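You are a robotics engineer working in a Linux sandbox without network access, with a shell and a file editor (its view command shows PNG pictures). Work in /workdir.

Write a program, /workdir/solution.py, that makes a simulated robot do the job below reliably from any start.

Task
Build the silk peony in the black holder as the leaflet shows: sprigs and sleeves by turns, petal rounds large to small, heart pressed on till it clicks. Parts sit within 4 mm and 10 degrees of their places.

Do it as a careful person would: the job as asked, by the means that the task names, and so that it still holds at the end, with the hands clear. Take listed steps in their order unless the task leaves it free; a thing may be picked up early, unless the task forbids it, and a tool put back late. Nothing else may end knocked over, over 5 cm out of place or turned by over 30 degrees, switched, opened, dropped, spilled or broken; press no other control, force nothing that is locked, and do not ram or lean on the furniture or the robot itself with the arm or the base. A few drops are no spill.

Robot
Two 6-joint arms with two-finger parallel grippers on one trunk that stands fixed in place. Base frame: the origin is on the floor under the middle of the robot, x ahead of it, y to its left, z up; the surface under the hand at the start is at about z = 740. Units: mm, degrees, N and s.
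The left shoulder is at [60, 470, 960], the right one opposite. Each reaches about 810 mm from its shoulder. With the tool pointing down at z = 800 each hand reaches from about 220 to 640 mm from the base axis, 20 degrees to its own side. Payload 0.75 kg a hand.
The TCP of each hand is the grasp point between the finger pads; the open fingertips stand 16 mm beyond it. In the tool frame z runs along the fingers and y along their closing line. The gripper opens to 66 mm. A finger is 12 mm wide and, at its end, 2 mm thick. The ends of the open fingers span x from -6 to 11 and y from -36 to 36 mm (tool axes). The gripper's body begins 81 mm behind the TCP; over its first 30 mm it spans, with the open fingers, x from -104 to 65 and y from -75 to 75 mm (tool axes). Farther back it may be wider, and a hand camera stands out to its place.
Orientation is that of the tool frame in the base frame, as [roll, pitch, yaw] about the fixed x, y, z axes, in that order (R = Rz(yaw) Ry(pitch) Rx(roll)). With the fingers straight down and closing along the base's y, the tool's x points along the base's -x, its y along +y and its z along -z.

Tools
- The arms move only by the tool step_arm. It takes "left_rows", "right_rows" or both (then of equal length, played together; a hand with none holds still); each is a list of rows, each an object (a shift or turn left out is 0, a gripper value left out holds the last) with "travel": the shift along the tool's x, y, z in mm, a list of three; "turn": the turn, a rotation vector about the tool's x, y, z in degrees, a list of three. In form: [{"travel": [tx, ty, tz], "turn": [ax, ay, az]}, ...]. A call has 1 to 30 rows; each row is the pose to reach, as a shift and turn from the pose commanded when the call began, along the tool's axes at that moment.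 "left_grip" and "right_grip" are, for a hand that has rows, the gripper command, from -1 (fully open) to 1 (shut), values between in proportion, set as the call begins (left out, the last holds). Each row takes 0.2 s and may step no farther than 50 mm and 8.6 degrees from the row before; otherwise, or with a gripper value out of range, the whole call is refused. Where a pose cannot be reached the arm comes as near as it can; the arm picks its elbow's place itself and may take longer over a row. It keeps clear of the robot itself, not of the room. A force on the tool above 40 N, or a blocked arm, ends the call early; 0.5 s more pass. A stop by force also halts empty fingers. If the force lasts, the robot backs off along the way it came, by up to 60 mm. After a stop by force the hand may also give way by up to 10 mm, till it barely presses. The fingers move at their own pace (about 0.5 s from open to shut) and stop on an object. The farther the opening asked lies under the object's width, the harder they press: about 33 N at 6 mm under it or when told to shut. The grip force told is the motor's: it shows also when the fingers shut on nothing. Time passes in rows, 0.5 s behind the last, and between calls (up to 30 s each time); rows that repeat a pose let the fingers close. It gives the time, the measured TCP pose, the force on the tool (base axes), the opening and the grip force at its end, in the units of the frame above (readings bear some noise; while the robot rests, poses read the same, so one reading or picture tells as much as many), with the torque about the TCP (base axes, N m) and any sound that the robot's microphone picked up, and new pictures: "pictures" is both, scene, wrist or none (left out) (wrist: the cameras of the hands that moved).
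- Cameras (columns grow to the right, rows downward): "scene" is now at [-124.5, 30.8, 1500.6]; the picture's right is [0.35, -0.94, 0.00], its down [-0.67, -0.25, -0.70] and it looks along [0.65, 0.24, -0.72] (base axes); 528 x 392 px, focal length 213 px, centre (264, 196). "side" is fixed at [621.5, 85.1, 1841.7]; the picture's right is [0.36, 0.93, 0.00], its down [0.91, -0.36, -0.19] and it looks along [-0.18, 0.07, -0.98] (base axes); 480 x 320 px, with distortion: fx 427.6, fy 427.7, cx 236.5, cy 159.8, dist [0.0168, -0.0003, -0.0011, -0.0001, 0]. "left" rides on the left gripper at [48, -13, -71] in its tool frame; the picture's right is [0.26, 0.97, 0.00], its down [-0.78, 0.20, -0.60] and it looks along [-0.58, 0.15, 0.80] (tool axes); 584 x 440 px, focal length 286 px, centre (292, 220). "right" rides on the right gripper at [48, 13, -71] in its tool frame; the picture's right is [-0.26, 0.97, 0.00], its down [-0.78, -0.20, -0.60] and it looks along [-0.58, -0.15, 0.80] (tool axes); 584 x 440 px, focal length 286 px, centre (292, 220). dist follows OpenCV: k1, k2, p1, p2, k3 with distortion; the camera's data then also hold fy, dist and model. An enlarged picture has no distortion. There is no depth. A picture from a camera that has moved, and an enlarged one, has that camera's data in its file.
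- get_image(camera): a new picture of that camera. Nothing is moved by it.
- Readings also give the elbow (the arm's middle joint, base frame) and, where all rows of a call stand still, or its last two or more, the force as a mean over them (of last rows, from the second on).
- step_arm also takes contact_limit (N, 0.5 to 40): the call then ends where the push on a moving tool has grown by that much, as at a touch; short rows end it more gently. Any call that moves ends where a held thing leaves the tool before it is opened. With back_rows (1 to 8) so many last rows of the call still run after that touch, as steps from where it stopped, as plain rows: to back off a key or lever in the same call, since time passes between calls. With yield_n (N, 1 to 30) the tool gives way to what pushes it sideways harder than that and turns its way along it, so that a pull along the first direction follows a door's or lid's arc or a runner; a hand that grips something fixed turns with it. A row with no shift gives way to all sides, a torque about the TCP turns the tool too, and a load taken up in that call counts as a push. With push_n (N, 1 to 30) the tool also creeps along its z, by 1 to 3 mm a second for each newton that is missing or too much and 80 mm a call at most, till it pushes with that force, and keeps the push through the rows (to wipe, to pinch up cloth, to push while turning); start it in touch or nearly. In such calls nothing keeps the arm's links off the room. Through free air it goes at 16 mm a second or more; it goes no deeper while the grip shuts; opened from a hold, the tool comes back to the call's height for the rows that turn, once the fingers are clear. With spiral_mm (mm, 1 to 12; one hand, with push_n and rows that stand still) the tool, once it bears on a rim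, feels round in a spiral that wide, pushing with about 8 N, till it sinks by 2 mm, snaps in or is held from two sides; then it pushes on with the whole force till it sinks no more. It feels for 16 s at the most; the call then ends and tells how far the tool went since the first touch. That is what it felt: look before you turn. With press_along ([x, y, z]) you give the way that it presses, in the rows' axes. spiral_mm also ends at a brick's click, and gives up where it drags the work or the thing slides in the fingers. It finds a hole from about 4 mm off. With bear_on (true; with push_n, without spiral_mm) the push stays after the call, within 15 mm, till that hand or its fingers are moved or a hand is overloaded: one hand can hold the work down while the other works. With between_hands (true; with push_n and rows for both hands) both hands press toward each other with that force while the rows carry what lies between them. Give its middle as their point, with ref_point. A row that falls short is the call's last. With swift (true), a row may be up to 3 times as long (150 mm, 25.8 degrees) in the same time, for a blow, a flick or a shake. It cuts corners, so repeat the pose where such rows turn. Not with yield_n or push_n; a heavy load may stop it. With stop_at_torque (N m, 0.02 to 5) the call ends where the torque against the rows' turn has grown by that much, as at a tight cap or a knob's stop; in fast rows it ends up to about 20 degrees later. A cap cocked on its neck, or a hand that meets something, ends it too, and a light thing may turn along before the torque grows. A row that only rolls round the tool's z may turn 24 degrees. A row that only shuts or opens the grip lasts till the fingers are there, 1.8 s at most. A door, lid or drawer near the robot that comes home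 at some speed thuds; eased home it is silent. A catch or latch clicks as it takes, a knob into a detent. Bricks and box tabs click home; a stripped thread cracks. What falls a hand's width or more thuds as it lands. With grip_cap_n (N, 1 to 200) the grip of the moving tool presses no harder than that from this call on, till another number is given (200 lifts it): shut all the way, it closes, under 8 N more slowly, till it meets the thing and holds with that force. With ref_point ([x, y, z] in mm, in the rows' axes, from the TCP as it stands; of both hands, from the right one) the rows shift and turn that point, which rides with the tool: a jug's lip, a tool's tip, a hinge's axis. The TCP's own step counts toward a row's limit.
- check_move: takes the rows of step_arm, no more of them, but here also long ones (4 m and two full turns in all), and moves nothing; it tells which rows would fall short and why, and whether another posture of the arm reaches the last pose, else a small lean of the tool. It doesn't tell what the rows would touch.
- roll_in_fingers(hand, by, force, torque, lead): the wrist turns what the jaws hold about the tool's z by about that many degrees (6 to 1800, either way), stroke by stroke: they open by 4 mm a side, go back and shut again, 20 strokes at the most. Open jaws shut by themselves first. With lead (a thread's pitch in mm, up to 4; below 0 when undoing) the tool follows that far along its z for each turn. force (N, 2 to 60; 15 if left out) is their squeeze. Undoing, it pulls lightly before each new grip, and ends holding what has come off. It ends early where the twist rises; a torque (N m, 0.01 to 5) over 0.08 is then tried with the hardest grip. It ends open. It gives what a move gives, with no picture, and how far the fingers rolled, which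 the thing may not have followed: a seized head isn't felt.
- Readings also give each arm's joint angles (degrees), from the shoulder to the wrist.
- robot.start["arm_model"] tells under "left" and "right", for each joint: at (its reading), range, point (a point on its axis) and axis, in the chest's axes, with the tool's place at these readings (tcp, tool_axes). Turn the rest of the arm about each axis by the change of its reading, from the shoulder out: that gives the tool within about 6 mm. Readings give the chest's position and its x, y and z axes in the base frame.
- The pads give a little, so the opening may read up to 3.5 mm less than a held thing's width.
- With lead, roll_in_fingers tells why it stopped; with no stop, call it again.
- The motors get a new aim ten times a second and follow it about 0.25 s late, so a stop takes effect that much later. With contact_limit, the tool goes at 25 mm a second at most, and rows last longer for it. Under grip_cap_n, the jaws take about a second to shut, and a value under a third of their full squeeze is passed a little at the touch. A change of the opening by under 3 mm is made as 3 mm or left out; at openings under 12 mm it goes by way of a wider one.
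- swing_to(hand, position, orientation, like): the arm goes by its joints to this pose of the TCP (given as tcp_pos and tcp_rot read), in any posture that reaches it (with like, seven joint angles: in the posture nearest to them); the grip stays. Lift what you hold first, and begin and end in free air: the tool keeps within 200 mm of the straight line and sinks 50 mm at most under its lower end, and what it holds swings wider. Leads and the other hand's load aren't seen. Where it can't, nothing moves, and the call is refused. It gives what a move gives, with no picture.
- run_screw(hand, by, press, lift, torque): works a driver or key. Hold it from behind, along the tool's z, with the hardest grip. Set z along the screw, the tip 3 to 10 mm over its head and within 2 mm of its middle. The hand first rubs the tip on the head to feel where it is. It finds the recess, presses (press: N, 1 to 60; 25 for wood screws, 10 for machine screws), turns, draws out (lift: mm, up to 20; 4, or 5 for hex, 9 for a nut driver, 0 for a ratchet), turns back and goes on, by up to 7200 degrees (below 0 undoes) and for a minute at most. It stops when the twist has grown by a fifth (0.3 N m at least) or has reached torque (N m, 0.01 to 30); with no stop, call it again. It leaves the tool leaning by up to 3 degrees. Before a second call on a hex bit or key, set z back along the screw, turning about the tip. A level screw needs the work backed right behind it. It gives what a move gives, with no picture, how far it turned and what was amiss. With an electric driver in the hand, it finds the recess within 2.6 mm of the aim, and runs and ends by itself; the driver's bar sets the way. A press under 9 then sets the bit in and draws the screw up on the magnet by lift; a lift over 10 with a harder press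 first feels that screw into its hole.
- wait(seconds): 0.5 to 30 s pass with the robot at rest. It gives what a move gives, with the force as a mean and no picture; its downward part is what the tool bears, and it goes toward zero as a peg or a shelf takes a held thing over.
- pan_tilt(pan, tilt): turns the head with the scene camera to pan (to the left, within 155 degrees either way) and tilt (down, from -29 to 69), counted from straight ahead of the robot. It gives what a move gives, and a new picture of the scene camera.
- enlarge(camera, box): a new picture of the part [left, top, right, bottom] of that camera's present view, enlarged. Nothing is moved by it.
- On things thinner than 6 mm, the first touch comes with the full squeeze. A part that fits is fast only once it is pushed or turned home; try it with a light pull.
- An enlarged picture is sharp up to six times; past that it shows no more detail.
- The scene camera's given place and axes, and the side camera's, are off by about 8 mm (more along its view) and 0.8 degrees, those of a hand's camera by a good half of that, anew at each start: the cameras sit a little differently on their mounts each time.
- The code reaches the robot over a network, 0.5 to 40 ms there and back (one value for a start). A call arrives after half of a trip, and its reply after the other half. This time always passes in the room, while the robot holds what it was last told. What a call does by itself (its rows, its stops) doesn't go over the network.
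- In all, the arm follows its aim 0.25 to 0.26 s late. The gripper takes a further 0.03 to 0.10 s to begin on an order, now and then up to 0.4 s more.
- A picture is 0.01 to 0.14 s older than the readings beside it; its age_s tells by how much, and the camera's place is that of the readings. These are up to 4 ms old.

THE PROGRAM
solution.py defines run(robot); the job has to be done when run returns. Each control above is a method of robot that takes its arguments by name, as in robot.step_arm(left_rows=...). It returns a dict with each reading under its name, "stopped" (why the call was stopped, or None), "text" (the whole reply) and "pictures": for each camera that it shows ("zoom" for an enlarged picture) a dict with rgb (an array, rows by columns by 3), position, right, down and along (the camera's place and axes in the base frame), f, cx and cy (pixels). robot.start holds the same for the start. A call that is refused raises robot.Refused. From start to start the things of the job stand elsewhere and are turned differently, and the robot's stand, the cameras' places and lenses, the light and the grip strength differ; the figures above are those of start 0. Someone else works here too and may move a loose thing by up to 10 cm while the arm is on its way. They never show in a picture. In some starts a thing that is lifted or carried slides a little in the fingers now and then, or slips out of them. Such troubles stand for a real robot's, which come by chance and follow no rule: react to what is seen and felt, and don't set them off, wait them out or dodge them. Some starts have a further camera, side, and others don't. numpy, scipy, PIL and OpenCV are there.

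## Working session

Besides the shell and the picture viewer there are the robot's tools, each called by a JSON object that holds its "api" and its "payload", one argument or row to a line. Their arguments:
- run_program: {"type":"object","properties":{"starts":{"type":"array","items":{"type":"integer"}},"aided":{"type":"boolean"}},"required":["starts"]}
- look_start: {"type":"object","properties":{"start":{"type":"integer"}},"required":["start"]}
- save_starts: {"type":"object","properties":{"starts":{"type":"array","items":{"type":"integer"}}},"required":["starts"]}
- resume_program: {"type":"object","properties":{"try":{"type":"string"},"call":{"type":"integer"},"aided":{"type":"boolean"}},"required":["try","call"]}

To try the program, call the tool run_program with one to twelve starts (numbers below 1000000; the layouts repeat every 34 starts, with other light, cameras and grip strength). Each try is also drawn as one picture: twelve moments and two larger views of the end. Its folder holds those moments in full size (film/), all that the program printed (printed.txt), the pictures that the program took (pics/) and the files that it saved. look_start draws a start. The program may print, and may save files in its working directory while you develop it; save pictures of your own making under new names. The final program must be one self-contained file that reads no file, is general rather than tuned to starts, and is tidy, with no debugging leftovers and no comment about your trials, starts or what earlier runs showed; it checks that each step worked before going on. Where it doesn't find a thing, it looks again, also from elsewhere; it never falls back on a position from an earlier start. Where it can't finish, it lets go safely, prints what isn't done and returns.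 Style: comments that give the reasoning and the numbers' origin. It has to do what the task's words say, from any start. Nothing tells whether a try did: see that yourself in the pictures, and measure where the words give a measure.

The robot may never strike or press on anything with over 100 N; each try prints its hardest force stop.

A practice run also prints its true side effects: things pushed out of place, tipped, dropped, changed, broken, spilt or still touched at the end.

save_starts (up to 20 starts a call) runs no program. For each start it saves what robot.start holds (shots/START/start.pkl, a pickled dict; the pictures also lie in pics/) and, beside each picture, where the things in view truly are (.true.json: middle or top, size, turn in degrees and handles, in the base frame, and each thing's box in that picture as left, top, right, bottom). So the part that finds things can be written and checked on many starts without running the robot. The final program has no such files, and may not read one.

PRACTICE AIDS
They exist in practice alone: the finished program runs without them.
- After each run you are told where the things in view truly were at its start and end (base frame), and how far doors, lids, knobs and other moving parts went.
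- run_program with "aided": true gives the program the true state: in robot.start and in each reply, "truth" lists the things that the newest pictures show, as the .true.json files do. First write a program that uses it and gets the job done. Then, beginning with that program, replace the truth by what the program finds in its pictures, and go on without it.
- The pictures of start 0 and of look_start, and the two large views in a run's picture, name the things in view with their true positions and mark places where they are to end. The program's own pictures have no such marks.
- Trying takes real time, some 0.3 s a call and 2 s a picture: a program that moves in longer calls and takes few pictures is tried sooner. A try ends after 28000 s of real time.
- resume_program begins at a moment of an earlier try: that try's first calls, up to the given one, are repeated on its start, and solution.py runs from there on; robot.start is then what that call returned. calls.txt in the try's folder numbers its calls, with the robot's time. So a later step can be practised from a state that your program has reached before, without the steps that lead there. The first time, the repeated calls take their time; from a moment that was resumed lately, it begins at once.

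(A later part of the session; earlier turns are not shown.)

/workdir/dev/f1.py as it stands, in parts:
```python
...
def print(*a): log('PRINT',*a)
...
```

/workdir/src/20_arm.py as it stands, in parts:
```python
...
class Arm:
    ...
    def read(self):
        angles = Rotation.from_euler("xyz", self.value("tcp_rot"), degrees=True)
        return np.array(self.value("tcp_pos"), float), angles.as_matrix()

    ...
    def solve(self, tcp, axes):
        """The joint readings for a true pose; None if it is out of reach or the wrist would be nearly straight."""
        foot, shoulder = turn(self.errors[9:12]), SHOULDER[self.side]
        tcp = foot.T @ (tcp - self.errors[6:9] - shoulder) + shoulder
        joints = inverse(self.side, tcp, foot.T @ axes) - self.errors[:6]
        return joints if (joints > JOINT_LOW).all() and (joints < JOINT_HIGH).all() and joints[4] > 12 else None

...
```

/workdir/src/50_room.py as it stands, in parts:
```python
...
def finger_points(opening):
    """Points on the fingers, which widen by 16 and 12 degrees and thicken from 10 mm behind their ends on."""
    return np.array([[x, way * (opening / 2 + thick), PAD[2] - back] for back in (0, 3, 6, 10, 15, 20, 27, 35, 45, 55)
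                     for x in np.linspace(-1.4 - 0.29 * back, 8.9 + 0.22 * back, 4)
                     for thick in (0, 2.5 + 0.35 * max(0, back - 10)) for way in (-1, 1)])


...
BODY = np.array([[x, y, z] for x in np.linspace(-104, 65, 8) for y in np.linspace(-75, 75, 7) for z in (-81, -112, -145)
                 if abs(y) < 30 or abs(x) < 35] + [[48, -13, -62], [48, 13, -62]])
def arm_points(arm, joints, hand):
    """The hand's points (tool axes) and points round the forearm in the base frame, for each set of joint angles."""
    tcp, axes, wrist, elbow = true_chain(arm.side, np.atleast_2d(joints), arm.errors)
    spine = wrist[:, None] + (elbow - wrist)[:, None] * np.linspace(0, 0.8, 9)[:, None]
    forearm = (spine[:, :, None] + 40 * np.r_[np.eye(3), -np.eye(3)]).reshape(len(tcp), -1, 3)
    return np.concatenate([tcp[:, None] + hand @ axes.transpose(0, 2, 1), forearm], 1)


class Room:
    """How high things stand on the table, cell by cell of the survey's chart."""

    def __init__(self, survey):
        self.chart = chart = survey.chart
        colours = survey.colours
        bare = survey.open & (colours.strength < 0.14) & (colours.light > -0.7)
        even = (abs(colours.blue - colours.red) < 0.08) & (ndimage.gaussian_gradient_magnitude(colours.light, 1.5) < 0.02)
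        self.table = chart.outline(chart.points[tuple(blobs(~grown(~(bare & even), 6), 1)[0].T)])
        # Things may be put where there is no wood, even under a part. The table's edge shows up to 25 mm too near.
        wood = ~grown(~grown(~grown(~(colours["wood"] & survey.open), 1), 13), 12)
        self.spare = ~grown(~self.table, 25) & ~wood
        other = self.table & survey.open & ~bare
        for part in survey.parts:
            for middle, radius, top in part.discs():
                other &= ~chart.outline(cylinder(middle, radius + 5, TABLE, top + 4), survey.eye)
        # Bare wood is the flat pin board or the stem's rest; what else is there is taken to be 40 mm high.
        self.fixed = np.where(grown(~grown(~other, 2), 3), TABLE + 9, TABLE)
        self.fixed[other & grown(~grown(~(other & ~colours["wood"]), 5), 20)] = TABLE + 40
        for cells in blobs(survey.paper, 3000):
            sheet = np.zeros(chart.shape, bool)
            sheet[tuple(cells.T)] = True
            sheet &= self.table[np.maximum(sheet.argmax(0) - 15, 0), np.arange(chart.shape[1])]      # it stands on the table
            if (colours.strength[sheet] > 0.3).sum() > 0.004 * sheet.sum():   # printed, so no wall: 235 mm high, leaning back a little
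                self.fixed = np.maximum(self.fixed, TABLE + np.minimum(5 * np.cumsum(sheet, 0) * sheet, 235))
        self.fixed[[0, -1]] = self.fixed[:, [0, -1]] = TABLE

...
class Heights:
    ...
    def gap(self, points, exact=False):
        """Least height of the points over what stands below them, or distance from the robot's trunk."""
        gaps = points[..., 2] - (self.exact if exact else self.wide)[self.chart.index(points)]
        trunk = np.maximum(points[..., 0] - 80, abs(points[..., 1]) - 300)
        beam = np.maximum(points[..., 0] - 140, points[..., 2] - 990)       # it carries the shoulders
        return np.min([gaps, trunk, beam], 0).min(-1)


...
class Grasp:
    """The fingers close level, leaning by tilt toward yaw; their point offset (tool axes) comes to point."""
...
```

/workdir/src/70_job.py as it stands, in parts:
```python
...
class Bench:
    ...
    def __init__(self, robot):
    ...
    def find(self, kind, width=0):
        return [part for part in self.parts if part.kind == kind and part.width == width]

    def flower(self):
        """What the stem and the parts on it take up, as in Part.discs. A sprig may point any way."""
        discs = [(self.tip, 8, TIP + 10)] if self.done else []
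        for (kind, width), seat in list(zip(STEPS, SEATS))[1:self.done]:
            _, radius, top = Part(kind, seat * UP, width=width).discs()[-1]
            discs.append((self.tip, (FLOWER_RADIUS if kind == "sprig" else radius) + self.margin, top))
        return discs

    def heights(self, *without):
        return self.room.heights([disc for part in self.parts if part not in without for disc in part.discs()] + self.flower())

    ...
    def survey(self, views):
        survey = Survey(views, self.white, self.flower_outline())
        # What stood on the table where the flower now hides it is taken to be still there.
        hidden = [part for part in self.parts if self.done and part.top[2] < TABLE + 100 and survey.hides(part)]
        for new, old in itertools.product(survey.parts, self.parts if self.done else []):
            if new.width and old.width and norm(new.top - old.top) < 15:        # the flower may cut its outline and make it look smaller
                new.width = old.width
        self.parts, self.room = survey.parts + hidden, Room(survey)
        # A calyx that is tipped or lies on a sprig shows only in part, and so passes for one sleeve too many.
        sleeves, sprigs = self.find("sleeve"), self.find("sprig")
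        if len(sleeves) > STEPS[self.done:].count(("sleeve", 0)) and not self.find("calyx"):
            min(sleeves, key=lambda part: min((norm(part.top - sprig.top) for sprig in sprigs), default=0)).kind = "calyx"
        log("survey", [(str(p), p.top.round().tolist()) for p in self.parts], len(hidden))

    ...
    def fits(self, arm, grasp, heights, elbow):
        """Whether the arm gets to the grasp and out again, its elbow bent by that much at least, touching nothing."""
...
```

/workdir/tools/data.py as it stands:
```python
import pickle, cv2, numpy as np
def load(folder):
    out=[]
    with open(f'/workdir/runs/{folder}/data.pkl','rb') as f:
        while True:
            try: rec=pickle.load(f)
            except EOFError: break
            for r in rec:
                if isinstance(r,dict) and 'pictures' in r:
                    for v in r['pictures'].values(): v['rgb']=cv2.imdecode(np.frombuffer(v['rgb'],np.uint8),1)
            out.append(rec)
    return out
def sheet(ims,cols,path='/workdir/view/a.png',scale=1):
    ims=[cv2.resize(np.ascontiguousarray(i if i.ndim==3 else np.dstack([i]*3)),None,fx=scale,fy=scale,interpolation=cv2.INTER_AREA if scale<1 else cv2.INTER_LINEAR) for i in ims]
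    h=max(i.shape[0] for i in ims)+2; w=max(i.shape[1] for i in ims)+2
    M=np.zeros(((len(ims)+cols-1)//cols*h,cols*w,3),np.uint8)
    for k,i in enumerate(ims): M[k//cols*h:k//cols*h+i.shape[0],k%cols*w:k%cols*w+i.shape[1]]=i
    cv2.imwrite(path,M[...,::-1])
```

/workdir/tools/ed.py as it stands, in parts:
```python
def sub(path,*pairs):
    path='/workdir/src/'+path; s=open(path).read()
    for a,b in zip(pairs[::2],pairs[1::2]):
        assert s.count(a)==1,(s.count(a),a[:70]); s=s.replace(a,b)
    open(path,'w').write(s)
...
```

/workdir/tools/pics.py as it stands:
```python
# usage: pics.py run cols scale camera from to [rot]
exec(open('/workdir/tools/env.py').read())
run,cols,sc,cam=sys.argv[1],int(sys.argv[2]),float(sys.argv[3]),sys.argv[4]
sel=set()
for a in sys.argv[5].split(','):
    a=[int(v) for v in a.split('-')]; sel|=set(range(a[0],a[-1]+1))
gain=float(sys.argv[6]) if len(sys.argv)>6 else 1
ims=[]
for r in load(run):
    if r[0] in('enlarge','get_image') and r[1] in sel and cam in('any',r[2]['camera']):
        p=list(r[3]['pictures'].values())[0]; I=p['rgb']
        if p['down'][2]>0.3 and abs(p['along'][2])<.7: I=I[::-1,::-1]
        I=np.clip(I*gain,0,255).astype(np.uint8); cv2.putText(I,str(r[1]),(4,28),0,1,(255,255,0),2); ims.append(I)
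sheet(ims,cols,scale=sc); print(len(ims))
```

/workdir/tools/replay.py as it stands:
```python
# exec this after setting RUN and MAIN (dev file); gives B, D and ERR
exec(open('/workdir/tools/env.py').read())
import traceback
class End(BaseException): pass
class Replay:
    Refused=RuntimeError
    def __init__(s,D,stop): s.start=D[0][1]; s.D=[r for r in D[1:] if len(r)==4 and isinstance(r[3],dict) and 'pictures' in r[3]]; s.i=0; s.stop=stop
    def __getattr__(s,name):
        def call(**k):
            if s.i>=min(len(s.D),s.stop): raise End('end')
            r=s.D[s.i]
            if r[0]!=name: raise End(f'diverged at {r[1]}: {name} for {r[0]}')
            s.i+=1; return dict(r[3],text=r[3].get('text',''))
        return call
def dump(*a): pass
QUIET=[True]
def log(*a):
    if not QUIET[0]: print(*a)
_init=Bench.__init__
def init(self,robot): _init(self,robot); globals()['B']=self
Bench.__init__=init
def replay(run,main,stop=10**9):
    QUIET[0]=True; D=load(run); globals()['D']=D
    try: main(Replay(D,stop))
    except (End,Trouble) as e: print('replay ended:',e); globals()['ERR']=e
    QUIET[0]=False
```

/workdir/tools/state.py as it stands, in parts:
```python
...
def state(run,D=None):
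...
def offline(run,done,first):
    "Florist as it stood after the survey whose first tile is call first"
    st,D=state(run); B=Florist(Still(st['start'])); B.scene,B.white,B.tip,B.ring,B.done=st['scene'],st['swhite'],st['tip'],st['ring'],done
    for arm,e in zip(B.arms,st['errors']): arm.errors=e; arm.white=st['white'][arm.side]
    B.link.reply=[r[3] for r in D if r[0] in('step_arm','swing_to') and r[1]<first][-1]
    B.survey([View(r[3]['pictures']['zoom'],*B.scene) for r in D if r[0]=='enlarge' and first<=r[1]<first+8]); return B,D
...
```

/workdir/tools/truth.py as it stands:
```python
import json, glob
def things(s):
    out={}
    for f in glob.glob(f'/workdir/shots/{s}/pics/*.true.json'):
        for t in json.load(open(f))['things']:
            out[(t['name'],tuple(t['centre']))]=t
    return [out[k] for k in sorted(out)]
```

```bash
cd /workdir && sed -n 110,270p src/30_survey.py; cat src/35_close.py
```

```text
class Chart:
    """A level plane as a grid, rows along x and columns along y, on which pictures are seen from straight above."""

    def __init__(self, low, high, z, step=1.0):
        self.low, self.step = at_height(low, z), step
        x, y = np.meshgrid(np.arange(low[0], high[0], step), np.arange(low[1], high[1], step), indexing="ij")
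        self.points, self.shape = np.stack([x, y, np.full(x.shape, z)], -1), x.shape

    def point(self, cell):
        return self.low + self.step * np.r_[cell, 0]

    def cell(self, points):
        return (np.asarray(points)[..., :2] - self.low[:2]) / self.step

    def index(self, points):
        return tuple(np.moveaxis(np.clip(np.rint(self.cell(points)), 0, np.array(self.shape) - 1).astype(int), -1, 0))

    def draw(self, views):
        """The pictures, which share one eye, blended; and where there is any."""
        total, weights = np.zeros(self.shape + (3,), np.float32), np.zeros(self.shape, np.float32)
        for view in views:
            pixel = view.pixel(self.points).astype(np.float32)
            weight = np.clip(np.minimum(pixel, view.size - 1 - pixel).min(-1), 0, 30) * view.clear(pixel)
            total += cv2.remap(view.rgb.astype(np.float32), pixel, None, cv2.INTER_LINEAR) * weight[..., None]
            weights += weight
        return total / np.maximum(weights, 1e-6)[..., None], weights > 0

    def outline(self, points, eye=None):
        """Mask of the convex outline of points in space, as it appears from eye, or from straight above."""
        if eye is not None:
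            points = eye + (points - eye) * (self.low[2] - eye[2]) / np.minimum(points[:, 2:] - eye[2], -10)
        corners = cv2.convexHull(np.rint(self.cell(points)[:, ::-1] * 16).astype(np.int32))
        return cv2.fillConvexPoly(np.zeros(self.shape, np.uint8), corners, 1, shift=4) > 0


def circle(middle, radius, count=24):
    angles = np.arange(count) * 2 * np.pi / count
    return middle + radius * np.column_stack([np.cos(angles), np.sin(angles), np.zeros(count)])


def cylinder(middle, radius, low, high):
    return np.r_[circle(at_height(middle, low), radius), circle(at_height(middle, high), radius)]


# -------------------------------------------------------------------- survey

class Survey:
    """The parts that the pictures of one eye show, found by colour and shape on a 1 mm chart of the table."""

    def __init__(self, views, white, flower=None):
        self.chart = chart = Chart((190, -570), (890, 680), TABLE + 7)
        self.eye = views[0].place
        rgb, self.seen = chart.draw(views)
        self.colours = colours = Colours(rgb, white)
        if flower is not None:
            self.seen &= ~chart.outline(flower, self.eye)
        # The leaflets show flowers too. They, and the wall, are bright and bluer than the table.
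        paper = self.seen & (colours.blue - colours.red > 0.075) & (colours.strength < 0.25) & (colours.light > -0.45)
        self.paper = np.zeros(chart.shape, bool)
        for cells in blobs(~grown(~paper, 1), 5000):
            self.paper[tuple(cells.T)] = True
        self.paper = ndimage.binary_fill_holes(~grown(~grown(self.paper, 25), 22))
        self.open = self.seen & ~self.paper
        self.green = colours["green"] & self.open
        self.parts = []
        for find in (self.find_rounds, self.find_holder, self.find_sprigs, self.find_stem, self.find_small):
            self.parts += find()

    def point(self, cell, z):
        """The point at height z that appears in this cell."""
        way = self.chart.point(cell) - self.eye
        return self.eye + way * (z - self.eye[2]) / way[2]

    def hides(self, part):
        """Whether a part that was not found would be out of sight, or partly so, where it last stood."""
        outline = self.chart.outline(cylinder(part.top, 20, TABLE, part.top[2]), self.eye)
        found = any(other.kind == part.kind and norm(other.top - part.top) < 25 for other in self.parts)
        return not found and not self.seen[outline].all()

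    def find_rounds(self):
        """Pale green hubs in pink. The width is taken across the line of sight, where the cup's height does not add."""
        colours, chart, rounds = self.colours, self.chart, []
        around = mean_over(colours["pink"], disc(18, 12))
        score = mean_over(colours["lime"] | colours["green"], disc(6.5)) * (around > 0.6) * self.open
        for cell in peaks(score, 0.3, 25):
            top = self.point(cell, TABLE + HUB_HEIGHT["round"])
            pink = np.median(colours.red[chart.index(circle(top, 16))])
            away = azimuth_of(top - self.eye)
            cup = ndimage.label(~grown(~grown(colours.red > min(0.5 * pink, 0.45), 2), 2))[0]
            cells = np.argwhere(cup == np.bincount(cup[chart.index(circle(top, 16))], minlength=2)[1:].argmax() + 1) - cell
            along, across = cells @ heading(away)[:2], cells @ heading(away + 90)[:2]
            across = across[abs(along - 10) < 16]
            if len(across):
                width = 2 * min(-across.min(), across.max()) if abs(across.min() + across.max()) > 20 else np.ptp(across)
                width = min(CUP_RED, key=lambda w: abs(w + 2 - width) / 10 + abs(np.log((abs(pink) + 0.1) / (CUP_RED[w] + 0.1))) / 0.2)
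                rounds.append(Part("round", top, width=width))
        return rounds

    def find_holder(self):
        """The brass ring in black."""
        colours = self.colours
        black = (colours.light < -0.8) & (colours.strength < 0.25)
        score = mean_over(colours["gold"], disc(11.5, 6)) * (mean_over(black, disc(28, 16)) > 0.7) * self.open
        return [Part("holder", self.point(cell, TABLE + 40)) for cell in peaks(score, 0.25, 50)[:1]]

    def find_sprigs(self):
        """Two leaves, about 60 by 30 mm each, that stand out from what is round them."""
        shape = np.zeros((161, 161), np.uint8)
        for column in (42, 118):
            cv2.ellipse(shape, (column, 80), (29, 13), 0, 0, 360, 1, -1)
        kernel = shape / shape.sum()
        band = grown(shape > 0, 11) & ~grown(shape > 0, 5)
        kernel = (kernel - 0.7 * band / band.sum()).astype(np.float32)
        yaws = np.arange(0, 180, 4.0)
        kernels = [ndimage.rotate(kernel, yaw - 90, reshape=False, order=1) for yaw in yaws]
        scores = np.array([cv2.filter2D(self.green.astype(np.float32), -1, turned) for turned in kernels])
        sprigs = []
        for row, column in peaks(scores.max(0), 0.62, 24):
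            best = scores[:, row, column].argmax()
            if (np.pad(self.green, 80)[row:row + 161, column:column + 161] * kernels[best]).sum() > 0.6:    # leaves not yet taken
                sprigs.append(Part("sprig", self.point((row, column), TABLE + 7) + 1.5 * UP, yaws[best]))
                for middle, radius, top in sprigs[-1].discs():
                    self.green &= ~self.chart.outline(cylinder(middle, radius + 4, TABLE, top), self.eye)
        return sprigs

    def find_stem(self):
        """The one long green thing. Its thick foot counts as its hub."""
        thin = self.open & (self.colours.red < -0.1) & (self.colours.blue < -0.1) & grown(self.green, 12)
        for cells in blobs(grown(thin, 4), 1500):
            way = np.linalg.svd(cells - cells.mean(0), full_matrices=False)[2][0]
            along = cells @ way
            if np.ptp(along) > 170 and (cells @ [way[1], -way[0]]).std() < 7:
                if along.mean() < (along.min() + along.max()) / 2:
                    way, along = -way, -along
                end = self.point(cells.mean(0) + way * (along.max() - 4 - along.mean()), STEM_REST)
                stem = Part("stem", end - np.r_[way, 0] * HUB_HEIGHT["stem"])
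                stem.axis = -np.r_[way, 0]
                for middle, radius, top in stem.discs():
                    self.green &= ~self.chart.outline(cylinder(middle, radius + 3, top - 12, top), self.eye)
                return [stem]
        return []

    def find_small(self):
        colours, found = self.colours, []
        free = self.open & ~grown(colours["pink"] & (colours.strength > 0.15), 3)
        for part in self.parts:
            if part.kind in ("round", "holder"):
                free &= ~self.chart.outline(cylinder(part.top, 16, TABLE, part.top[2]), self.eye)
        for kind, mask in (("stamen", colours["gold"]), ("heart", colours["lime"] & (colours.strength > 0.4))):
            score = mean_over(mask & free, disc(9))
            for cell in peaks(score, 0.35, 30)[:1]:
                found.append(Part(kind, at_height(self.point(cell, TABLE + 10), TABLE + HUB_HEIGHT[kind])))
                self.green &= ~self.chart.outline(circle(self.chart.point(cell), 10))
        for cells in blobs(~grown(~(self.green & free), 1), 70):
            kind = "calyx" if np.linalg.svd(cells - cells.mean(0), compute_uv=False)[1] / np.sqrt(len(cells)) > 4.6 else "sleeve"
            height = HUB_HEIGHT[kind]
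            found.append(Part(kind, at_height(self.point(cells.mean(0), TABLE + height / 2), TABLE + height)))
        return found


# ------------------------------------------------------------ close pictures

def summit(score, cell, span):
    """The middle of the peak at cell, to a fraction of a cell."""
    near = score[cell[0] - span:cell[0] + span + 1, cell[1] - span:cell[1] + span + 1]
    return np.array(cell) - span + ndimage.center_of_mass(np.maximum(near - 0.9 * near.max(), 0))


def match_hole(view, white, part, window, middle):
    """Pixel of a dark spot in a ring of the part's colour, within window mm of middle; None if there is none.

    The picture is drawn onto the hub's level face, where the hole is round again."""
    step = 0.25 if window < 15 else 0.4
    chart = Chart(middle - window - 18, middle + window + 18, middle[2], step)
    rgb, seen = chart.draw([view])
    colours = Colours(rgb, white, 0.3 / step)
    hole, rim = (6, 10.5) if part.kind == "holder" else (2.5, 5.2)
    ring = disc(rim / step, (hole + 0.5) / step)
    dark = mean_over(colours.light, disc((hole - 0.2) / step))
    score = mean_over(colours.light, ring) - dark
    red, blue = mean_over(colours.red, ring), mean_over(colours.blue, ring)
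    if part.kind == "round":
        cup = mean_over(colours.red, disc(17 / step, 12 / step))
        fits = (blue < -0.08) & (red < cup - 0.04)
        if view.place[2] > middle[2] + 30:      # from above the cup lies all round it, and its colour tells the rounds apart
            fits &= abs(np.log((abs(cup) + 0.2) / (CUP_RED[part.width] + 0.2))) < 0.3
    elif part.kind in ("holder", "stamen"):
        fits = (blue < (-0.3 if part.kind == "stamen" else -0.12)) & (red > 0)      # glare pales the brass
    else:
        fits = (blue < -0.2) & (red < (0.05 if part.kind == "heart" else -0.15))
    # An edge or a shadow is dark on one side only; a hole is darker than every side of its ring.
    smooth, reach = cv2.GaussianBlur(colours.light, (0, 0), 0.7 / step), (hole + rim) / 2 / step
    least = np.min([ndimage.shift(smooth, way[:2], order=0, mode="nearest") for way in circle(0, reach, 8)], 0) - dark
    fits &= (least > 0.08) & ~grown(~seen, rim / step) & (norm(chart.points - middle) < window)
    if not fits.any():
        return None
    cell = np.unravel_index(np.where(fits, score + least, 0).argmax(), chart.shape)
    return view.pixel(chart.point(summit(score, cell, int(1.5 / step))))


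def find_hole(view, white, part, window):
    """Pixel of the hole in the top of a standing part; None unless the view looks well down on it."""
    if view.shows(part.top) and unit(part.top - view.place)[2] < -0.6:
        return match_hole(view, white, part, window, part.top)
    return None


# The ends that are found by their outline: radius at each height, counted from the end.
ENDS = {"wire": ((1.1, 0), (2.1, -2.5), (2.1, -4)), "stem": ((4.5, 0), (5.5, 2), (5.5, 8)),
        "stamen": ((6.5, 0), (6.5, 5)), "heart": ((6, 0), (6, 6))}


def find_end(view, white, kind, end, window):
    """Pixel of such an end, which is upright: its outline must be filled with its colour, and have none round it."""
    step, sight, length = 0.1, end - view.place, abs(ENDS[kind][-1][1])
    span, across = np.arange(-window - 10, window + 10, step), unit(np.cross(sight, UP))
    points = end + span[:, None, None] * UP + span[:, None] * across
    colours = Colours(cv2.remap(view.rgb, view.pixel(points).astype(np.float32), None, cv2.INTER_LINEAR), white, 1.5)
    if kind in ("stamen", "heart"):
        tint = (colours["gold"] | colours["lime"]) & (colours.strength > 0.4)
    else:
        tint = np.clip(np.minimum(-colours.red, -colours.blue) / 0.15, 0, 1)
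    squash = np.array([1, sight[2] / norm(sight[:2])])      # how a level circle appears on this upright plane
    outline = np.concatenate([circle(0, radius)[:, :2] * squash + [0, height] for radius, height in ENDS[kind]])
    rod = cv2.fillConvexPoly(np.zeros((161, 161), np.uint8), cv2.convexHull(np.rint(80 + outline / step).astype(np.int32)), 1) > 0
    near = abs(np.arange(-80, 81) * step)[:, None] < length
    score = mean_over(tint, np.float32(rod & near)) - mean_over(tint, np.float32(grown(rod, 1.5 / step) & ~rod & near))
    cell = np.unravel_index(np.where(norm(points - end) < window, score, 0).argmax(), score.shape)
    if score[cell] < 0.35:
        return None
    return view.pixel(end + (span[0] + step * summit(score, cell, 5)) @ np.array([UP, across]))


def triangulate(views, pixels):
    """The point that the views show in these pixels, and how far it is from the farthest of their rays."""
    places, rays = np.array([view.place for view in views]), np.array([view.ray(pixel) for view, pixel in zip(views, pixels)])
    across = np.eye(3) - np.einsum("ki,kj->kij", rays, rays)
    point = np.linalg.solve(across.sum(0), np.einsum("kij,kj->i", across, places))
    return point, norm(np.einsum("kij,kj->ki", across, point - places)).max()


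# Outlines of the small parts: radius at each height.
PROFILE = {"sleeve": ((5.5, 0), (5.5, 22)), "stem": ((4.5, 0), (5.5, 2), (5.5, 60), (4.5, 62)), "stamen": ((6.5, 0), (11.2, 14.5), (10.4, 15.8)),
           "heart": ((6, 0), (8.2, 11), (8.2, 13.4), (5.8, 15.6), (3, 16.6), (0, 17)), "calyx": ((6.5, 0), (15.5, 9.5), (6.5, 12))}


def fit_outline(views, white, part):
    """Top and axis of a small part, however it lies, from its outline in several views; and the mean miss in mm."""
    shape = np.concatenate([circle(UP * (height - HUB_HEIGHT[part.kind] / 2), radius) for radius, height in PROFILE[part.kind]])
    middle, ways, reaches, centres = part.top - part.axis * HUB_HEIGHT[part.kind] / 2, circle(0, 1)[:, :2], [], []
    for view in views:
        colours, scale = Colours(view.rgb, white, 1.5), view.focal / view.depth(middle)
        mask = {"stamen": colours["gold"], "heart": colours["lime"] & (colours.strength > 0.4)}.get(part.kind, colours["green"])
        if part.kind == "stamen" and mask.any():        # without its paler reflection in varnished wood
            mask &= colours.strength > 0.53 * np.percentile(colours.strength[mask], 90)
        mask = ~grown(~grown(mask, 0.7 * scale), 0.7 * scale)
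        if part.kind == "stem":         # without its wire
            mask &= grown(~grown(~mask, 3.5 * scale), 5 * scale)
        patches = [cells[:, ::-1] for cells in blobs(mask, 50 * scale ** 2)]
        if not patches:
            return None, None, np.inf
        pixels = min(patches, key=lambda pixels: norm(pixels.mean(0) - view.pixel(middle)))
        reaches.append((pixels @ ways.T).max(0))
        centres.append(pixels.mean(0))
    middle = triangulate(views, centres)[0]

    def misses(values):             # place, turn, and the arm's play of some 2 mm between the first view and the last
        points, play = values[:3] + shape @ turn([*values[3:5], 0]).T, values[5:]
        return np.concatenate([((view.pixel(points + play * (view is views[0])) @ ways.T).max(0) - reach) * view.depth(middle) / view.focal
                               for view, reach in zip(views, reaches)] + [0.3 * play])

    fits = [least_squares(misses, np.r_[middle, start[:2], 0, 0, 0], loss="soft_l1", f_scale=0.4, x_scale=[1, 1, 1, 5, 5, 1, 1, 1], ftol=1e-3)
            for start in [np.ones(2), np.array([178, 1]), *circle(0, 90, 6)]]
    best = min(fits, key=lambda fit: fit.cost)
    axis = turn([*best.x[3:5], 0])[:, 2]
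    if part.kind in ("sleeve", "stem") and axis @ (part.axis + 0.1 * UP) < 0:       # their ends are alike
        axis = -axis
    return best.x[:3] + axis * HUB_HEIGHT[part.kind] / 2, axis, abs(best.fun).mean()
```

```bash
cd /workdir && cat tools/f.sh tools/s.sh; ls runs | grep 079; grep -n -E "relocate|blocked|TROUBLE|survey" runs/079_start294/printed.txt | cut -c1-260 | tail -50
```

```text
# f.sh run from to [exclude] [width]
cd /workdir; awk -v a=$2 -v b=$3 '/^[0-9]+ [0-9]+s/{on=($1>=a && $1<=b)} on' runs/$1/log.txt | grep -v -E "${4:-watch|enter|above|led|confirm|survey}" | cut -c1-${5:-200}
# summary of a batch
cd /workdir; for d in runs/$1_*; do echo "== $d: $(grep -c gripped $d/log.txt) grips, last $(grep confirm $d/log.txt | tail -1 | cut -d' ' -f4-)"; grep -E "TROUBLE|Error|Trouble:|DONE|PRINT|HEARD|SHORT|NOT" $d/log.txt | grep -v 'raise ' | cut -c1-${3:-150} | tail -n ${2:-8}; done
079_start278
079_start279
079_start281
079_start282
079_start283
079_start287
079_start288
079_start290
079_start291
079_start292
079_start293
079_start294
```

```bash
cd /workdir && cat tools/state.py; sed -n 1,60p tools/dry.py; cat tools/dry.sh; cat src/dev_head.py; cat dev/f1.py; cat dev/r1.py dev/r3.py
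```

```text
# state(run): calibration of a logged run
exec(open('/workdir/tools/env.py').read())
import base64,pickle,re,zlib
def dump(*a): pass
def state(run,D=None):
    D=D or load(run); L=open(f'/workdir/runs/{run}/log.txt').read()
    S=[r for r in D if r[0]=='state']
    if S: return S[0][1],D
    vals=np.array(re.search(r'calibrated \S+ \[.*?\] \[(.*?)\]',L,re.S)[1].split(),float)
    told=told_pose([r for r in D if r[0]=='pan_tilt'][0][3]['pictures']['scene'])
    tiles=[View(r[3]['pictures']['zoom'],*told) for r in D if r[0]=='enlarge' and r[2]['camera']=='scene'][:8]
    tip=[r[2] for r in D if r[0]=='foot' and r[3]!='stem']
    start={k:v for k,v in D[0][1].items() if k!='truth'}; start['pictures']={k:dict(v,rgb=np.zeros_like(v['rgb'])) for k,v in start['pictures'].items()}
    tip=tip[0] if tip else None
    return dict(errors=vals[:36].reshape(2,18),white={r[2]:r[5] for r in D if r[0]=='view'},start=start,scene=(told[0]+vals[36:39],turn(vals[39:42])@told[1]),
                swhite=table_colour(tiles),tip=tip,ring=None if tip is None else at_height(tip,780)),D
class Still:
    Refused=KeyError
    def __init__(s,start): s.start=start
def offline(run,done,first):
    "Florist as it stood after the survey whose first tile is call first"
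    st,D=state(run); B=Florist(Still(st['start'])); B.scene,B.white,B.tip,B.ring,B.done=st['scene'],st['swhite'],st['tip'],st['ring'],done
    for arm,e in zip(B.arms,st['errors']): arm.errors=e; arm.white=st['white'][arm.side]
    B.link.reply=[r[3] for r in D if r[0] in('step_arm','swing_to') and r[1]<first][-1]
    B.survey([View(r[3]['pictures']['zoom'],*B.scene) for r in D if r[0]=='enlarge' and first<=r[1]<first+8]); return B,D
def views(D,*calls):
    out=[]
    for c in calls:
        p=[r for r in D if r[0] in('enlarge','get_image') and r[1]==c][0]; v=[r for r in D if r[0]=='view' and r[1]==c][0]
        out.append(View(list(p[3]['pictures'].values())[0],v[3],v[4]))
    return out,v[5]
if sys.argv[0].endswith('state.py'):
    st,D=state(sys.argv[1]); st=dict(st,done=int(sys.argv[2]))
    open('/workdir/dev/r.py','w').write('import base64,zlib\nST=pickle.loads(zlib.decompress(base64.b64decode(%r)))\n'%base64.b64encode(zlib.compress(pickle.dumps(st)))+'''
def resumed(robot):
    robot.start=ST['start']; dump('state',ST)
    B=Florist(robot); B.link.move('wait',seconds=0.5)
    B.scene,B.white,B.tip,B.ring,B.done=ST['scene'],ST['swhite'],ST['tip'],ST['ring'],ST['done']
    for arm,e in zip(B.arms,ST['errors']): arm.errors=e; arm.white=ST['white'][arm.side]; arm.settle()
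    B.survey(B.scene_views())
    return B
''')
# dry.py layouts...: the whole plan on a perfect robot
exec(open('/workdir/tools/env.py').read())
import pickle,time,os,traceback
VERB=os.environ.get('V')
LOG=[]
def log(*a):
    LOG.append(a)
    if VERB and a[0] in('relocate','blocked','TROUBLE','gripped','watch'): print('  ',*a)
def dump(*a): pass
class Rec: n=0
class Mock:
    Refused=KeyError
    def __init__(s,start): s.start=start; s.r=dict(start,text='heard: snap',stopped=None); s.width=13; s.calls=0
    def set(s,side,p,a):
        q=inverse(side,p,a,np.delete(s.r[side+'_joint angles'],2))
        s.r=dict(s.r); s.r[side+'_tcp_pos']=p; s.r[side+'_tcp_rot']=Rotation.from_matrix(a).as_euler('xyz',degrees=True); s.r[side+'_joint angles']=np.insert(q,2,0)
    def step_arm(s,**k):
        s.calls+=1
        for side in('left','right'):
            if side+'_rows' in k:
                p=np.array(s.r[side+'_tcp_pos']); a=Rotation.from_euler('xyz',s.r[side+'_tcp_rot'],degrees=True).as_matrix(); row=k[side+'_rows'][-1]
                s.set(side,p+a@row['travel'],a@turn(row['turn']))
                if side+'_grip' in k: s.r[side+'_gripper_width']=(1-k[side+'_grip'])*33 or s.width
        return s.r
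    def swing_to(s,hand,position,orientation,like):
        s.set(hand,np.array(position),Rotation.from_euler('xyz',orientation,degrees=True).as_matrix()); return s.r
Arm.look=lambda *a:None
class Dry(Florist):
    def press(s,*a): pass
    def inspect(s,arm,part,views):
        if hasattr(part,'lie'):
            part.axis=part.lie; part.top=at_height(part.top,TABLE+HUB_RADIUS[part.kind])+part.axis*HUB_HEIGHT[part.kind]/2; del part.lie
    def take(s,arm,part,grasp):
        s.robot.width=grasp.width; s.takes+=1; s.tilts.append(grasp.tilt); return super().take(arm,part,grasp)
    def sight(s):
        s.right.set_opening(66)
        for j in s.watch_poses(): s.travel(s.right,j)
        return s.mouth()
    def confirm(s):
        for arm in s.arms: s.park(arm)
    def scene_views(s): s.confirm()
    def survey(s,v): pass
def dry(n):
    global B
    parts,room,start=pickle.load(open(f'/workdir/states/{n}.pkl','rb')); LOG.clear()
    B=Dry(Mock(start)); B.takes=0; B.tilts=[]; B.confirm(); B.parts,B.room=parts,room; t=time.time(); out='ok'
    if n=='15': B.find('stamen')[0].lie=unit([-0.34,-0.87,0.37])
    try:
        while B.done<len(STEPS): B.attempt(B.step)
    except Trouble as e: out=f'FAIL at {B.done}: {e}'
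    print(n,out,'takes',B.takes,'draws',sum(a[0]=='draw' for a in LOG),'blocked',sorted({str(a[1])[:5] for a in LOG if a[0]=='blocked'}),'troubles',[str(a[1]) for a in LOG if a[0]=='TROUBLE'][:1],'tilt>33:',sum(t>33 for t in B.tilts),f'{time.time()-t:.0f}s',flush=True)
if __name__=='__main__':
    for n in sys.argv[1:]: dry(n)
cd /workdir; export OMP_NUM_THREADS=1 OPENBLAS_NUM_THREADS=1
echo "$@" | tr ' ' '\n' | timeout 570 xargs -P2 -n1 timeout 200 python3 -W ignore tools/dry.py 2>&1 | cut -c1-200
import pickle, time, traceback
np.set_printoptions(precision=2, suppress=True, linewidth=220)
class Rec:
    n=0; t=0
    def __init__(s,robot): s.r=robot; s.start=robot.start; s.Refused=robot.Refused; dump('start',pack(robot.start))
    def __getattr__(s,name):
        def call(**k):
            r=getattr(s.r,name)(**k); Rec.n+=1; Rec.t=r.get('time',Rec.t)
            if 'heard' in r.get('text',''): log('HEARD',[l for l in r['text'].split('\n') if 'heard' in l])
            dump(name,Rec.n,{a:b for a,b in k.items() if 'rows' not in a},pack(r)); return r
        return call
def log(*a):
    with open('log.txt','a') as f: f.write(f'{Rec.n} {Rec.t:.0f}s '+' '.join(str(x) for x in a)+'\n')
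def pack(r):
    r=dict(r)
    r['pictures']={k:dict(v,rgb=cv2.imencode('.png',v['rgb'])[1].tobytes()) for k,v in r.get('pictures',{}).items()}
    return r
def dump(tag,*a):
    with open('data.pkl','ab') as f: pickle.dump((tag,)+a,f)
_view=Arm.view
def view(self,picture):
    v=_view(self,picture); dump('view',Rec.n,self.side,v.place,v.axes,self.white); return v
Arm.view=view
def guarded(f,robot):
    try: f(Rec(robot))
    except Exception: log(traceback.format_exc()[-900:])
main=run
def print(*a): log('PRINT',*a)
def run(robot): guarded(main,robot)
def main(robot):
    B=resumed(robot)
    while B.done<len(STEPS): B.attempt(B.step)
    log('DONE')
def run(robot): guarded(main,robot)
def main(robot):
    B=resumed(robot); end=min(len(STEPS),B.done+1)
    while B.done<end: B.attempt(B.step)
    log('DONE')
def run(robot): guarded(main,robot)
```

```bash
cd /workdir && grep -E "relocate|blocked|TROUBLE|draw|PRINT" runs/079_start294/log.txt | cut -c1-200 | uniq | tail -40; grep survey runs/079_start294/log.txt | sed -n '3p;$p' | cut -c1-900
```

```text
69 99s blocked 84 mm petal round
69 99s relocate 84 mm petal round left [661.81 191.11 747.5 ] [568.  231.  747.5] -24.86374713018581
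95 145s blocked 70 mm petal round
95 145s draw 70 mm petal round left [629.9    9.57 747.5 ] 70 0 35
116 178s blocked 70 mm petal round
116 178s relocate 70 mm petal round left [575.45  53.56 747.5 ] [415.  222.  747.5] -53.93565615450992
194 286s relocate sprig right [ 449.16 -137.74  748.99] [397.   69.  748.5] 32.0
258 380s TROUBLE the sprig did not go in
367 522s relocate sprig right [ 514.  -153.   748.5] [451.  -66.  748.5] 66.0
493 705s relocate sprig right [ 605.  -196.   748.5] [451.  -48.  748.5] 56.0
524 749s TROUBLE the sprig is not where it was, or stands on its head
541 762s relocate sprig right [ 459.  -115.   748.5] [424.  -75.  748.5] 71.0
624 879s relocate sleeve right [ 404.82 -248.86  762.  ] [433. -48. 762.] 47.6729317180639
699 985s relocate calyx right [ 455.56 -323.01  752.  ] [433. -48. 752.] 50.38542764784762
928 1306s TROUBLE the 84 mm petal round cannot be reached
942 1310s TROUBLE the 84 mm petal round cannot be reached
956 1317s TROUBLE the 84 mm petal round cannot be reached
970 1324s TROUBLE the 84 mm petal round cannot be reached
984 1330s TROUBLE the 84 mm petal round cannot be reached
998 1336s TROUBLE the 84 mm petal round cannot be reached
1012 1342s TROUBLE the 84 mm petal round cannot be reached
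1026 1348s TROUBLE the 84 mm petal round cannot be reached
1040 1354s TROUBLE the 84 mm petal round cannot be reached
1054 1360s TROUBLE the 84 mm petal round cannot be reached
1068 1366s TROUBLE the 84 mm petal round cannot be reached
1082 1372s TROUBLE the 84 mm petal round cannot be reached
1096 1378s PRINT Not finished: the 84 mm petal round cannot be reached. Still to go on: 84 mm petal round, 70 mm petal round, 56 mm petal round, 42 mm petal round, stamen, heart
69 99s survey [('42 mm petal round', [531.0, -1.0, 748.0]), ('112 mm petal round', [495.0, 308.0, 748.0]), ('122 mm petal round', [745.0, 463.0, 748.0]), ('56 mm petal round', [442.0, 26.0, 748.0]), ('98 mm petal round', [383.0, 462.0, 748.0]), ('70 mm petal round', [628.0, 10.0, 748.0]), ('84 mm petal round', [660.0, 191.0, 748.0]), ('holder', [501.0, 142.0, 780.0]), ('sprig', [450.0, -137.0, 748.0]), ('sprig', [514.0, -153.0, 748.0]), ('sprig', [605.0, -196.0, 748.0]), ('stem', [358.0, 259.0, 757.0]), ('stamen', [313.0, 85.0, 747.0]), ('heart', [314.0, -188.0, 756.0]), ('calyx', [455.0, -323.0, 752.0]), ('sleeve', [405.0, -249.0, 762.0]), ('sleeve', [404.0, -107.0, 762.0]), ('sleeve', [411.0, -58.0, 762.0])] 0
1096 1378s survey [('42 mm petal round', [531.0, -1.0, 748.0]), ('56 mm petal round', [442.0, 26.0, 748.0]), ('70 mm petal round', [412.0, 224.0, 748.0]), ('stamen', [313.0, 85.0, 747.0]), ('heart', [314.0, -188.0, 756.0]), ('84 mm petal round', [566.0, 232.0, 748.0]), ('holder', [501.0, 143.0, 780.0])] 2
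```

```bash
cd /workdir && cat tools/env.py | head -20; cat > /tmp/a294.py <<'E'
exec(open('/workdir/tools/state.py').read().split("if sys.argv[0]")[0])
def log(*a): pass
B,D=offline('079_start294',11,1089)
print([(str(p),p.top.round().tolist()) for p in B.parts], B.tip)
p=B.find('round',84)[0]
H=B.heights(p)
import collections
for arm in B.arms:
  c=collections.Counter()
  for yaw in range(-180,180,15):
    for tilt in (-25,-12,0,10,18,24,30,34):
        g=Grasp(p,yaw,tilt); j=arm.solve(g.tcp,g.axes)
        if j is None: c['ik']+=1; continue
        f=H.gap(g.tcp + finger_points(g.opening + 1) @ g.axes.T, exact=True)
        b=H.gap(arm_points(arm, j, BODY))[0]
        print(arm.side,yaw,tilt,j.round(),round(f,1),round(b,1), B.fits(arm,g,H,22)) if b>-60 else None
  print(c)
print(B.flower())
E
python3 /tmp/a294.py 2>&1 | tail -40
```

```text
import sys,glob; sys.path.insert(0,'/workdir/tools')
from data import *
for f in sorted(glob.glob('/workdir/src/[0-9]*.py')): exec(compile(open(f).read(),f,'exec'))
np.set_printoptions(precision=2, suppress=True, linewidth=200)
def log(*a): print(*a)
def truths(D):
    T={}
    for r in D:
        for x in r:
            if isinstance(x,dict):
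                for t in x.get('truth',[]): T[(t['name'],tuple(t['centre']))]=t
    return list(T.values())
[('42 mm petal round', [531.0, -1.0, 747.0]), ('56 mm petal round', [442.0, 26.0, 747.0]), ('70 mm petal round', [412.0, 224.0, 747.0]), ('stamen', [313.0, 85.0, 747.0]), ('heart', [315.0, -188.0, 756.0])] [500.41 142.94 986.  ]
Traceback (most recent call last):
  File "/tmp/a294.py", line 5, in <module>
    p=B.find('round',84)[0]
      ~~~~~~~~~~~~~~~~~~^^^
IndexError: list index out of range
```

```bash
cd /workdir && sed -i "s/^p=B.find('round',84)\[0\]/p=Part('round',[566,232,747.5],width=84); B.parts+= [p,Part('holder',[501,143,780])]/" /tmp/a294.py && python3 /tmp/a294.py 2>&1 | tail -40; python3 tools/pics.py 079_start294 4 0.5 scene 1089-1096
```

```text
[('42 mm petal round', [531.0, -1.0, 747.0]), ('56 mm petal round', [442.0, 26.0, 747.0]), ('70 mm petal round', [412.0, 224.0, 747.0]), ('stamen', [313.0, 85.0, 747.0]), ('heart', [315.0, -188.0, 756.0])] [500.41 142.94 986.  ]
left -120 34 [  14.   67.   42.   33.   84. -115.] -30.9 -43.5 False
left 60 -25 [16. 63. 46. 25. 79. 67.] -33.3 36.6 False
left 75 -25 [15. 57. 59. 28. 67. 77.] -30.1 46.0 False
left 90 -25 [16. 52. 70. 30. 56. 88.] -26.2 -27.1 False
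left 105 -25 [ 17.  48.  78.  31.  45. 100.] -26.2 -27.1 False
left 120 -25 [ 19.  45.  84.  29.  36. 116.] -26.2 -47.5 False
Counter({'ik': 63})
Counter({'ik': 192})
[(array([500.41, 142.94, 986.  ]), 8, 996.0), (array([500.41, 142.94, 986.  ]), 72, np.float64(823.5)), (array([500.41, 142.94, 986.  ]), 5.5, np.float64(842.5)), (array([500.41, 142.94, 986.  ]), 72, np.float64(854.0)), (array([500.41, 142.94, 986.  ]), 5.5, np.float64(873.0)), (array([500.41, 142.94, 986.  ]), 72, np.float64(884.5)), (array([500.41, 142.94, 986.  ]), 5.5, np.float64(903.5)), (array([500.41, 142.94, 986.  ]), 16, np.float64(915.5)), (array([500.41, 142.94, 986.  ]), 61.0, np.float64(928.5)), (array([500.41, 142.94, 986.  ]), 56.0, np.float64(946.0)), (array([500.41, 142.94, 986.  ]), 49.0, np.float64(958.5))]
8
```

View /workdir/view/a.png

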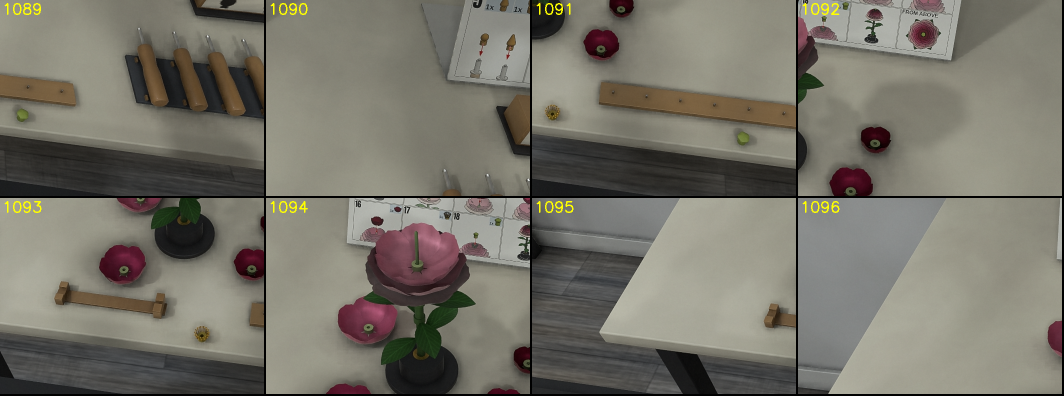

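```bash
cd /workdir && cat tools/ed.py && python3 - <<'E'
exec(open('/workdir/tools/ed.py').read())
sub('70_job.py','''        self.parts, self.room = survey.parts + hidden, Room(survey)
''','''        self.parts = survey.parts + hidden
        self.room = Room(survey, self.parts)
''')
sub('50_room.py','def __init__(self, survey):\n        self.chart = chart = survey.chart','def __init__(self, survey, parts):\n        self.chart = chart = survey.chart','for part in survey.parts:','for part in parts:')
E
grep -n "Room(" -r tools/*.py src | head; sh tools/f.sh 079_start288 555 640 'watch|enter|above|led|confirm' 260
```

```text
def sub(path,*pairs):
    path='/workdir/src/'+path; s=open(path).read()
    for a,b in zip(pairs[::2],pairs[1::2]):
        assert s.count(a)==1,(s.count(a),a[:70]); s=s.replace(a,b)
    open(path,'w').write(s)
def between(path,a,b,new):
    path='/workdir/src/'+path; s=open(path).read(); assert s.count(a)==1,(s.count(a),a)
    i=s.index(a); j=s.index(b,i+1) if b else len(s); open(path,'w').write(s[:i]+new+s[j:])
tools/mkstate.py:13:    S=Survey(V,table_colour(V)); R=Room(S)
src/70_job.py:75:        self.room = Room(survey, self.parts)
577 850s opened 21 21.2
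578 852s travel left [-12.21 -30.4  115.16  -0.19  84.82  -3.93] 1
580 856s relocate sleeve right [ 262.22 -371.63  762.  ] [316.  15. 762.] 70.94123910814659
581 858s travel right [   4.42   -1.46  134.44   22.69   53.11 -110.16] 1
585 864s outline sleeve [ 262.29 -368.66  758.91] [-0.03 -0.03  1.  ] 0.23833136645322903
585 864s inspect sleeve [ 262.29 -368.66  758.91] [ 0.07  2.97 -3.09] 0.23833136645322903
592 871s down [ 0.73 -0.21  0.66] [-0.13  0.36 -0.08] [5.5 5.9 7.5 4.2 5.8 5.2 6.2]
593 872s gripped sleeve 0.0 100.94123910814659 18 [-0.31  0.   -0.95] [ 6.76 -0.   25.09]
593 872s TROUBLE the sleeve was not gripped
596 877s travel right [-12.81 -29.52 114.39  -0.03  86.73  -1.05] 1
609 883s survey [('56 mm petal round', [488.0, 293.0, 748.0]), ('122 mm petal round', [581.0, 436.0, 748.0]), ('112 mm petal round', [418.0, 215.0, 748.0]), ('70 mm petal round', [546.0, -81.0, 748.0]), ('84 mm petal round', [565.0, 245.0, 748.0]), ('98 mm pet
609 883s relocate sleeve right [ 249.24 -348.18  762.  ] [316.   6. 762.] 77.7703638056332
610 888s travel right [  11.21   -1.46  134.43   22.71   53.12 -110.2 ] 1
614 896s outline sleeve [ 251.47 -337.98  743.6 ] [-0.05  1.    0.01] 0.09765721845245753
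614 896s inspect sleeve [ 251.47 -337.98  743.6 ] [  2.24  10.21 -18.4 ] 0.09765721845245753
614 896s TROUBLE the sleeve cannot be reached
617 900s travel right [-12.81 -29.52 114.39  -0.03  86.73  -1.05] 1
630 906s survey [('56 mm petal round', [488.0, 293.0, 748.0]), ('42 mm petal round', [478.0, -126.0, 748.0]), ('122 mm petal round', [582.0, 437.0, 748.0]), ('112 mm petal round', [418.0, 215.0, 748.0]), ('84 mm petal round', [565.0, 245.0, 748.0]), ('98 mm pe
630 906s relocate sleeve right [ 249.24 -348.3   762.  ] [316.   6. 762.] 77.74451323192659
631 910s travel right [  11.18   -1.47  134.44   22.71   53.12 -110.2 ] 1
635 917s outline sleeve [ 251.29 -337.79  743.14] [-0.04  1.    0.02] 0.11631213044351611
635 917s inspect sleeve [ 251.29 -337.79  743.14] [  2.05  10.51 -18.86] 0.11631213044351611
635 917s TROUBLE the sleeve cannot be reached
638 922s travel right [-12.81 -29.52 114.39  -0.03  86.73  -1.05] 1
```

```bash
cd /workdir && sed -i 's/R=Room(S)/R=Room(S,S.parts)/' tools/mkstate.py; cat /tmp/c.py; python3 /tmp/c.py 079_start288 581 594 right; python3 tools/pics.py 079_start288 3 0.7 any 583,585,601,612,614; grep -n -i "sleeve" runs/079_start288/printed.txt | head
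```

```text
exec(open('/workdir/tools/env.py').read())
run=sys.argv[1]; a,b=int(sys.argv[2]),int(sys.argv[3]); side=sys.argv[4] if len(sys.argv)>4 else 'left'
for r in load(run):
    if r[0] in('step_arm','swing_to','wait') and a<=r[1]<=b:
        R=r[3]; print(r[1],R['time'],R[side+'_tcp_pos'],R[side+'_tcp_rot'],R[side+'_wrist_force'],R[side+'_gripper_width'],R[side+'_grip_force'],(R['stopped'] or '')[:40])
581 857.5 [287.2, -521.8, 1075.3] [-179.7, 7.4, 168.4] [2.9, -1.6, -0.9] 24.1 0.0 
582 862.0 [314.6, -389.4, 867.6] [178.1, 18.2, -80.4] [2.5, -0.7, 5.0] 24.1 0.2 
584 864.4 [254.1, -376.5, 809.6] [178.0, 18.4, -80.5] [2.6, -0.4, 6.3] 24.1 0.1 
586 865.9 [253.6, -373.2, 795.7] [178.0, 18.4, -80.4] [2.7, -1.3, 5.5] 24.1 0.1 
587 867.0 [253.1, -372.6, 783.8] [177.6, 18.9, -80.3] [-3.0, -0.3, 5.9] 24.1 0.1 
588 868.0 [257.7, -371.8, 778.6] [178.4, 18.9, -80.4] [-3.0, -1.0, 7.5] 24.4 0.9 
589 868.9 [259.8, -371.0, 772.9] [178.5, 18.9, -80.6] [-2.6, -1.3, 4.2] 24.1 0.1 
590 869.6 [258.8, -370.5, 770.2] [178.3, 19.0, -80.5] [-2.8, -1.8, 5.8] 24.1 0.0 
591 870.4 [258.0, -369.8, 768.3] [178.0, 19.0, -80.6] [-6.5, -2.5, 5.2] 24.1 0.1 
592 871.1 [259.7, -369.4, 766.8] [177.9, 19.0, -80.5] [-8.0, -1.3, 6.2] 24.1 0.0 
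593 872.0 [260.3, -369.7, 766.7] [178.0, 18.9, -80.4] [-8.2, -0.8, 3.5] 0.0 24.7 
594 873.8 [260.9, -369.5, 766.9] [178.0, 18.9, -80.4] [-6.3, -1.4, 3.0] 0.0 24.4 
5
```

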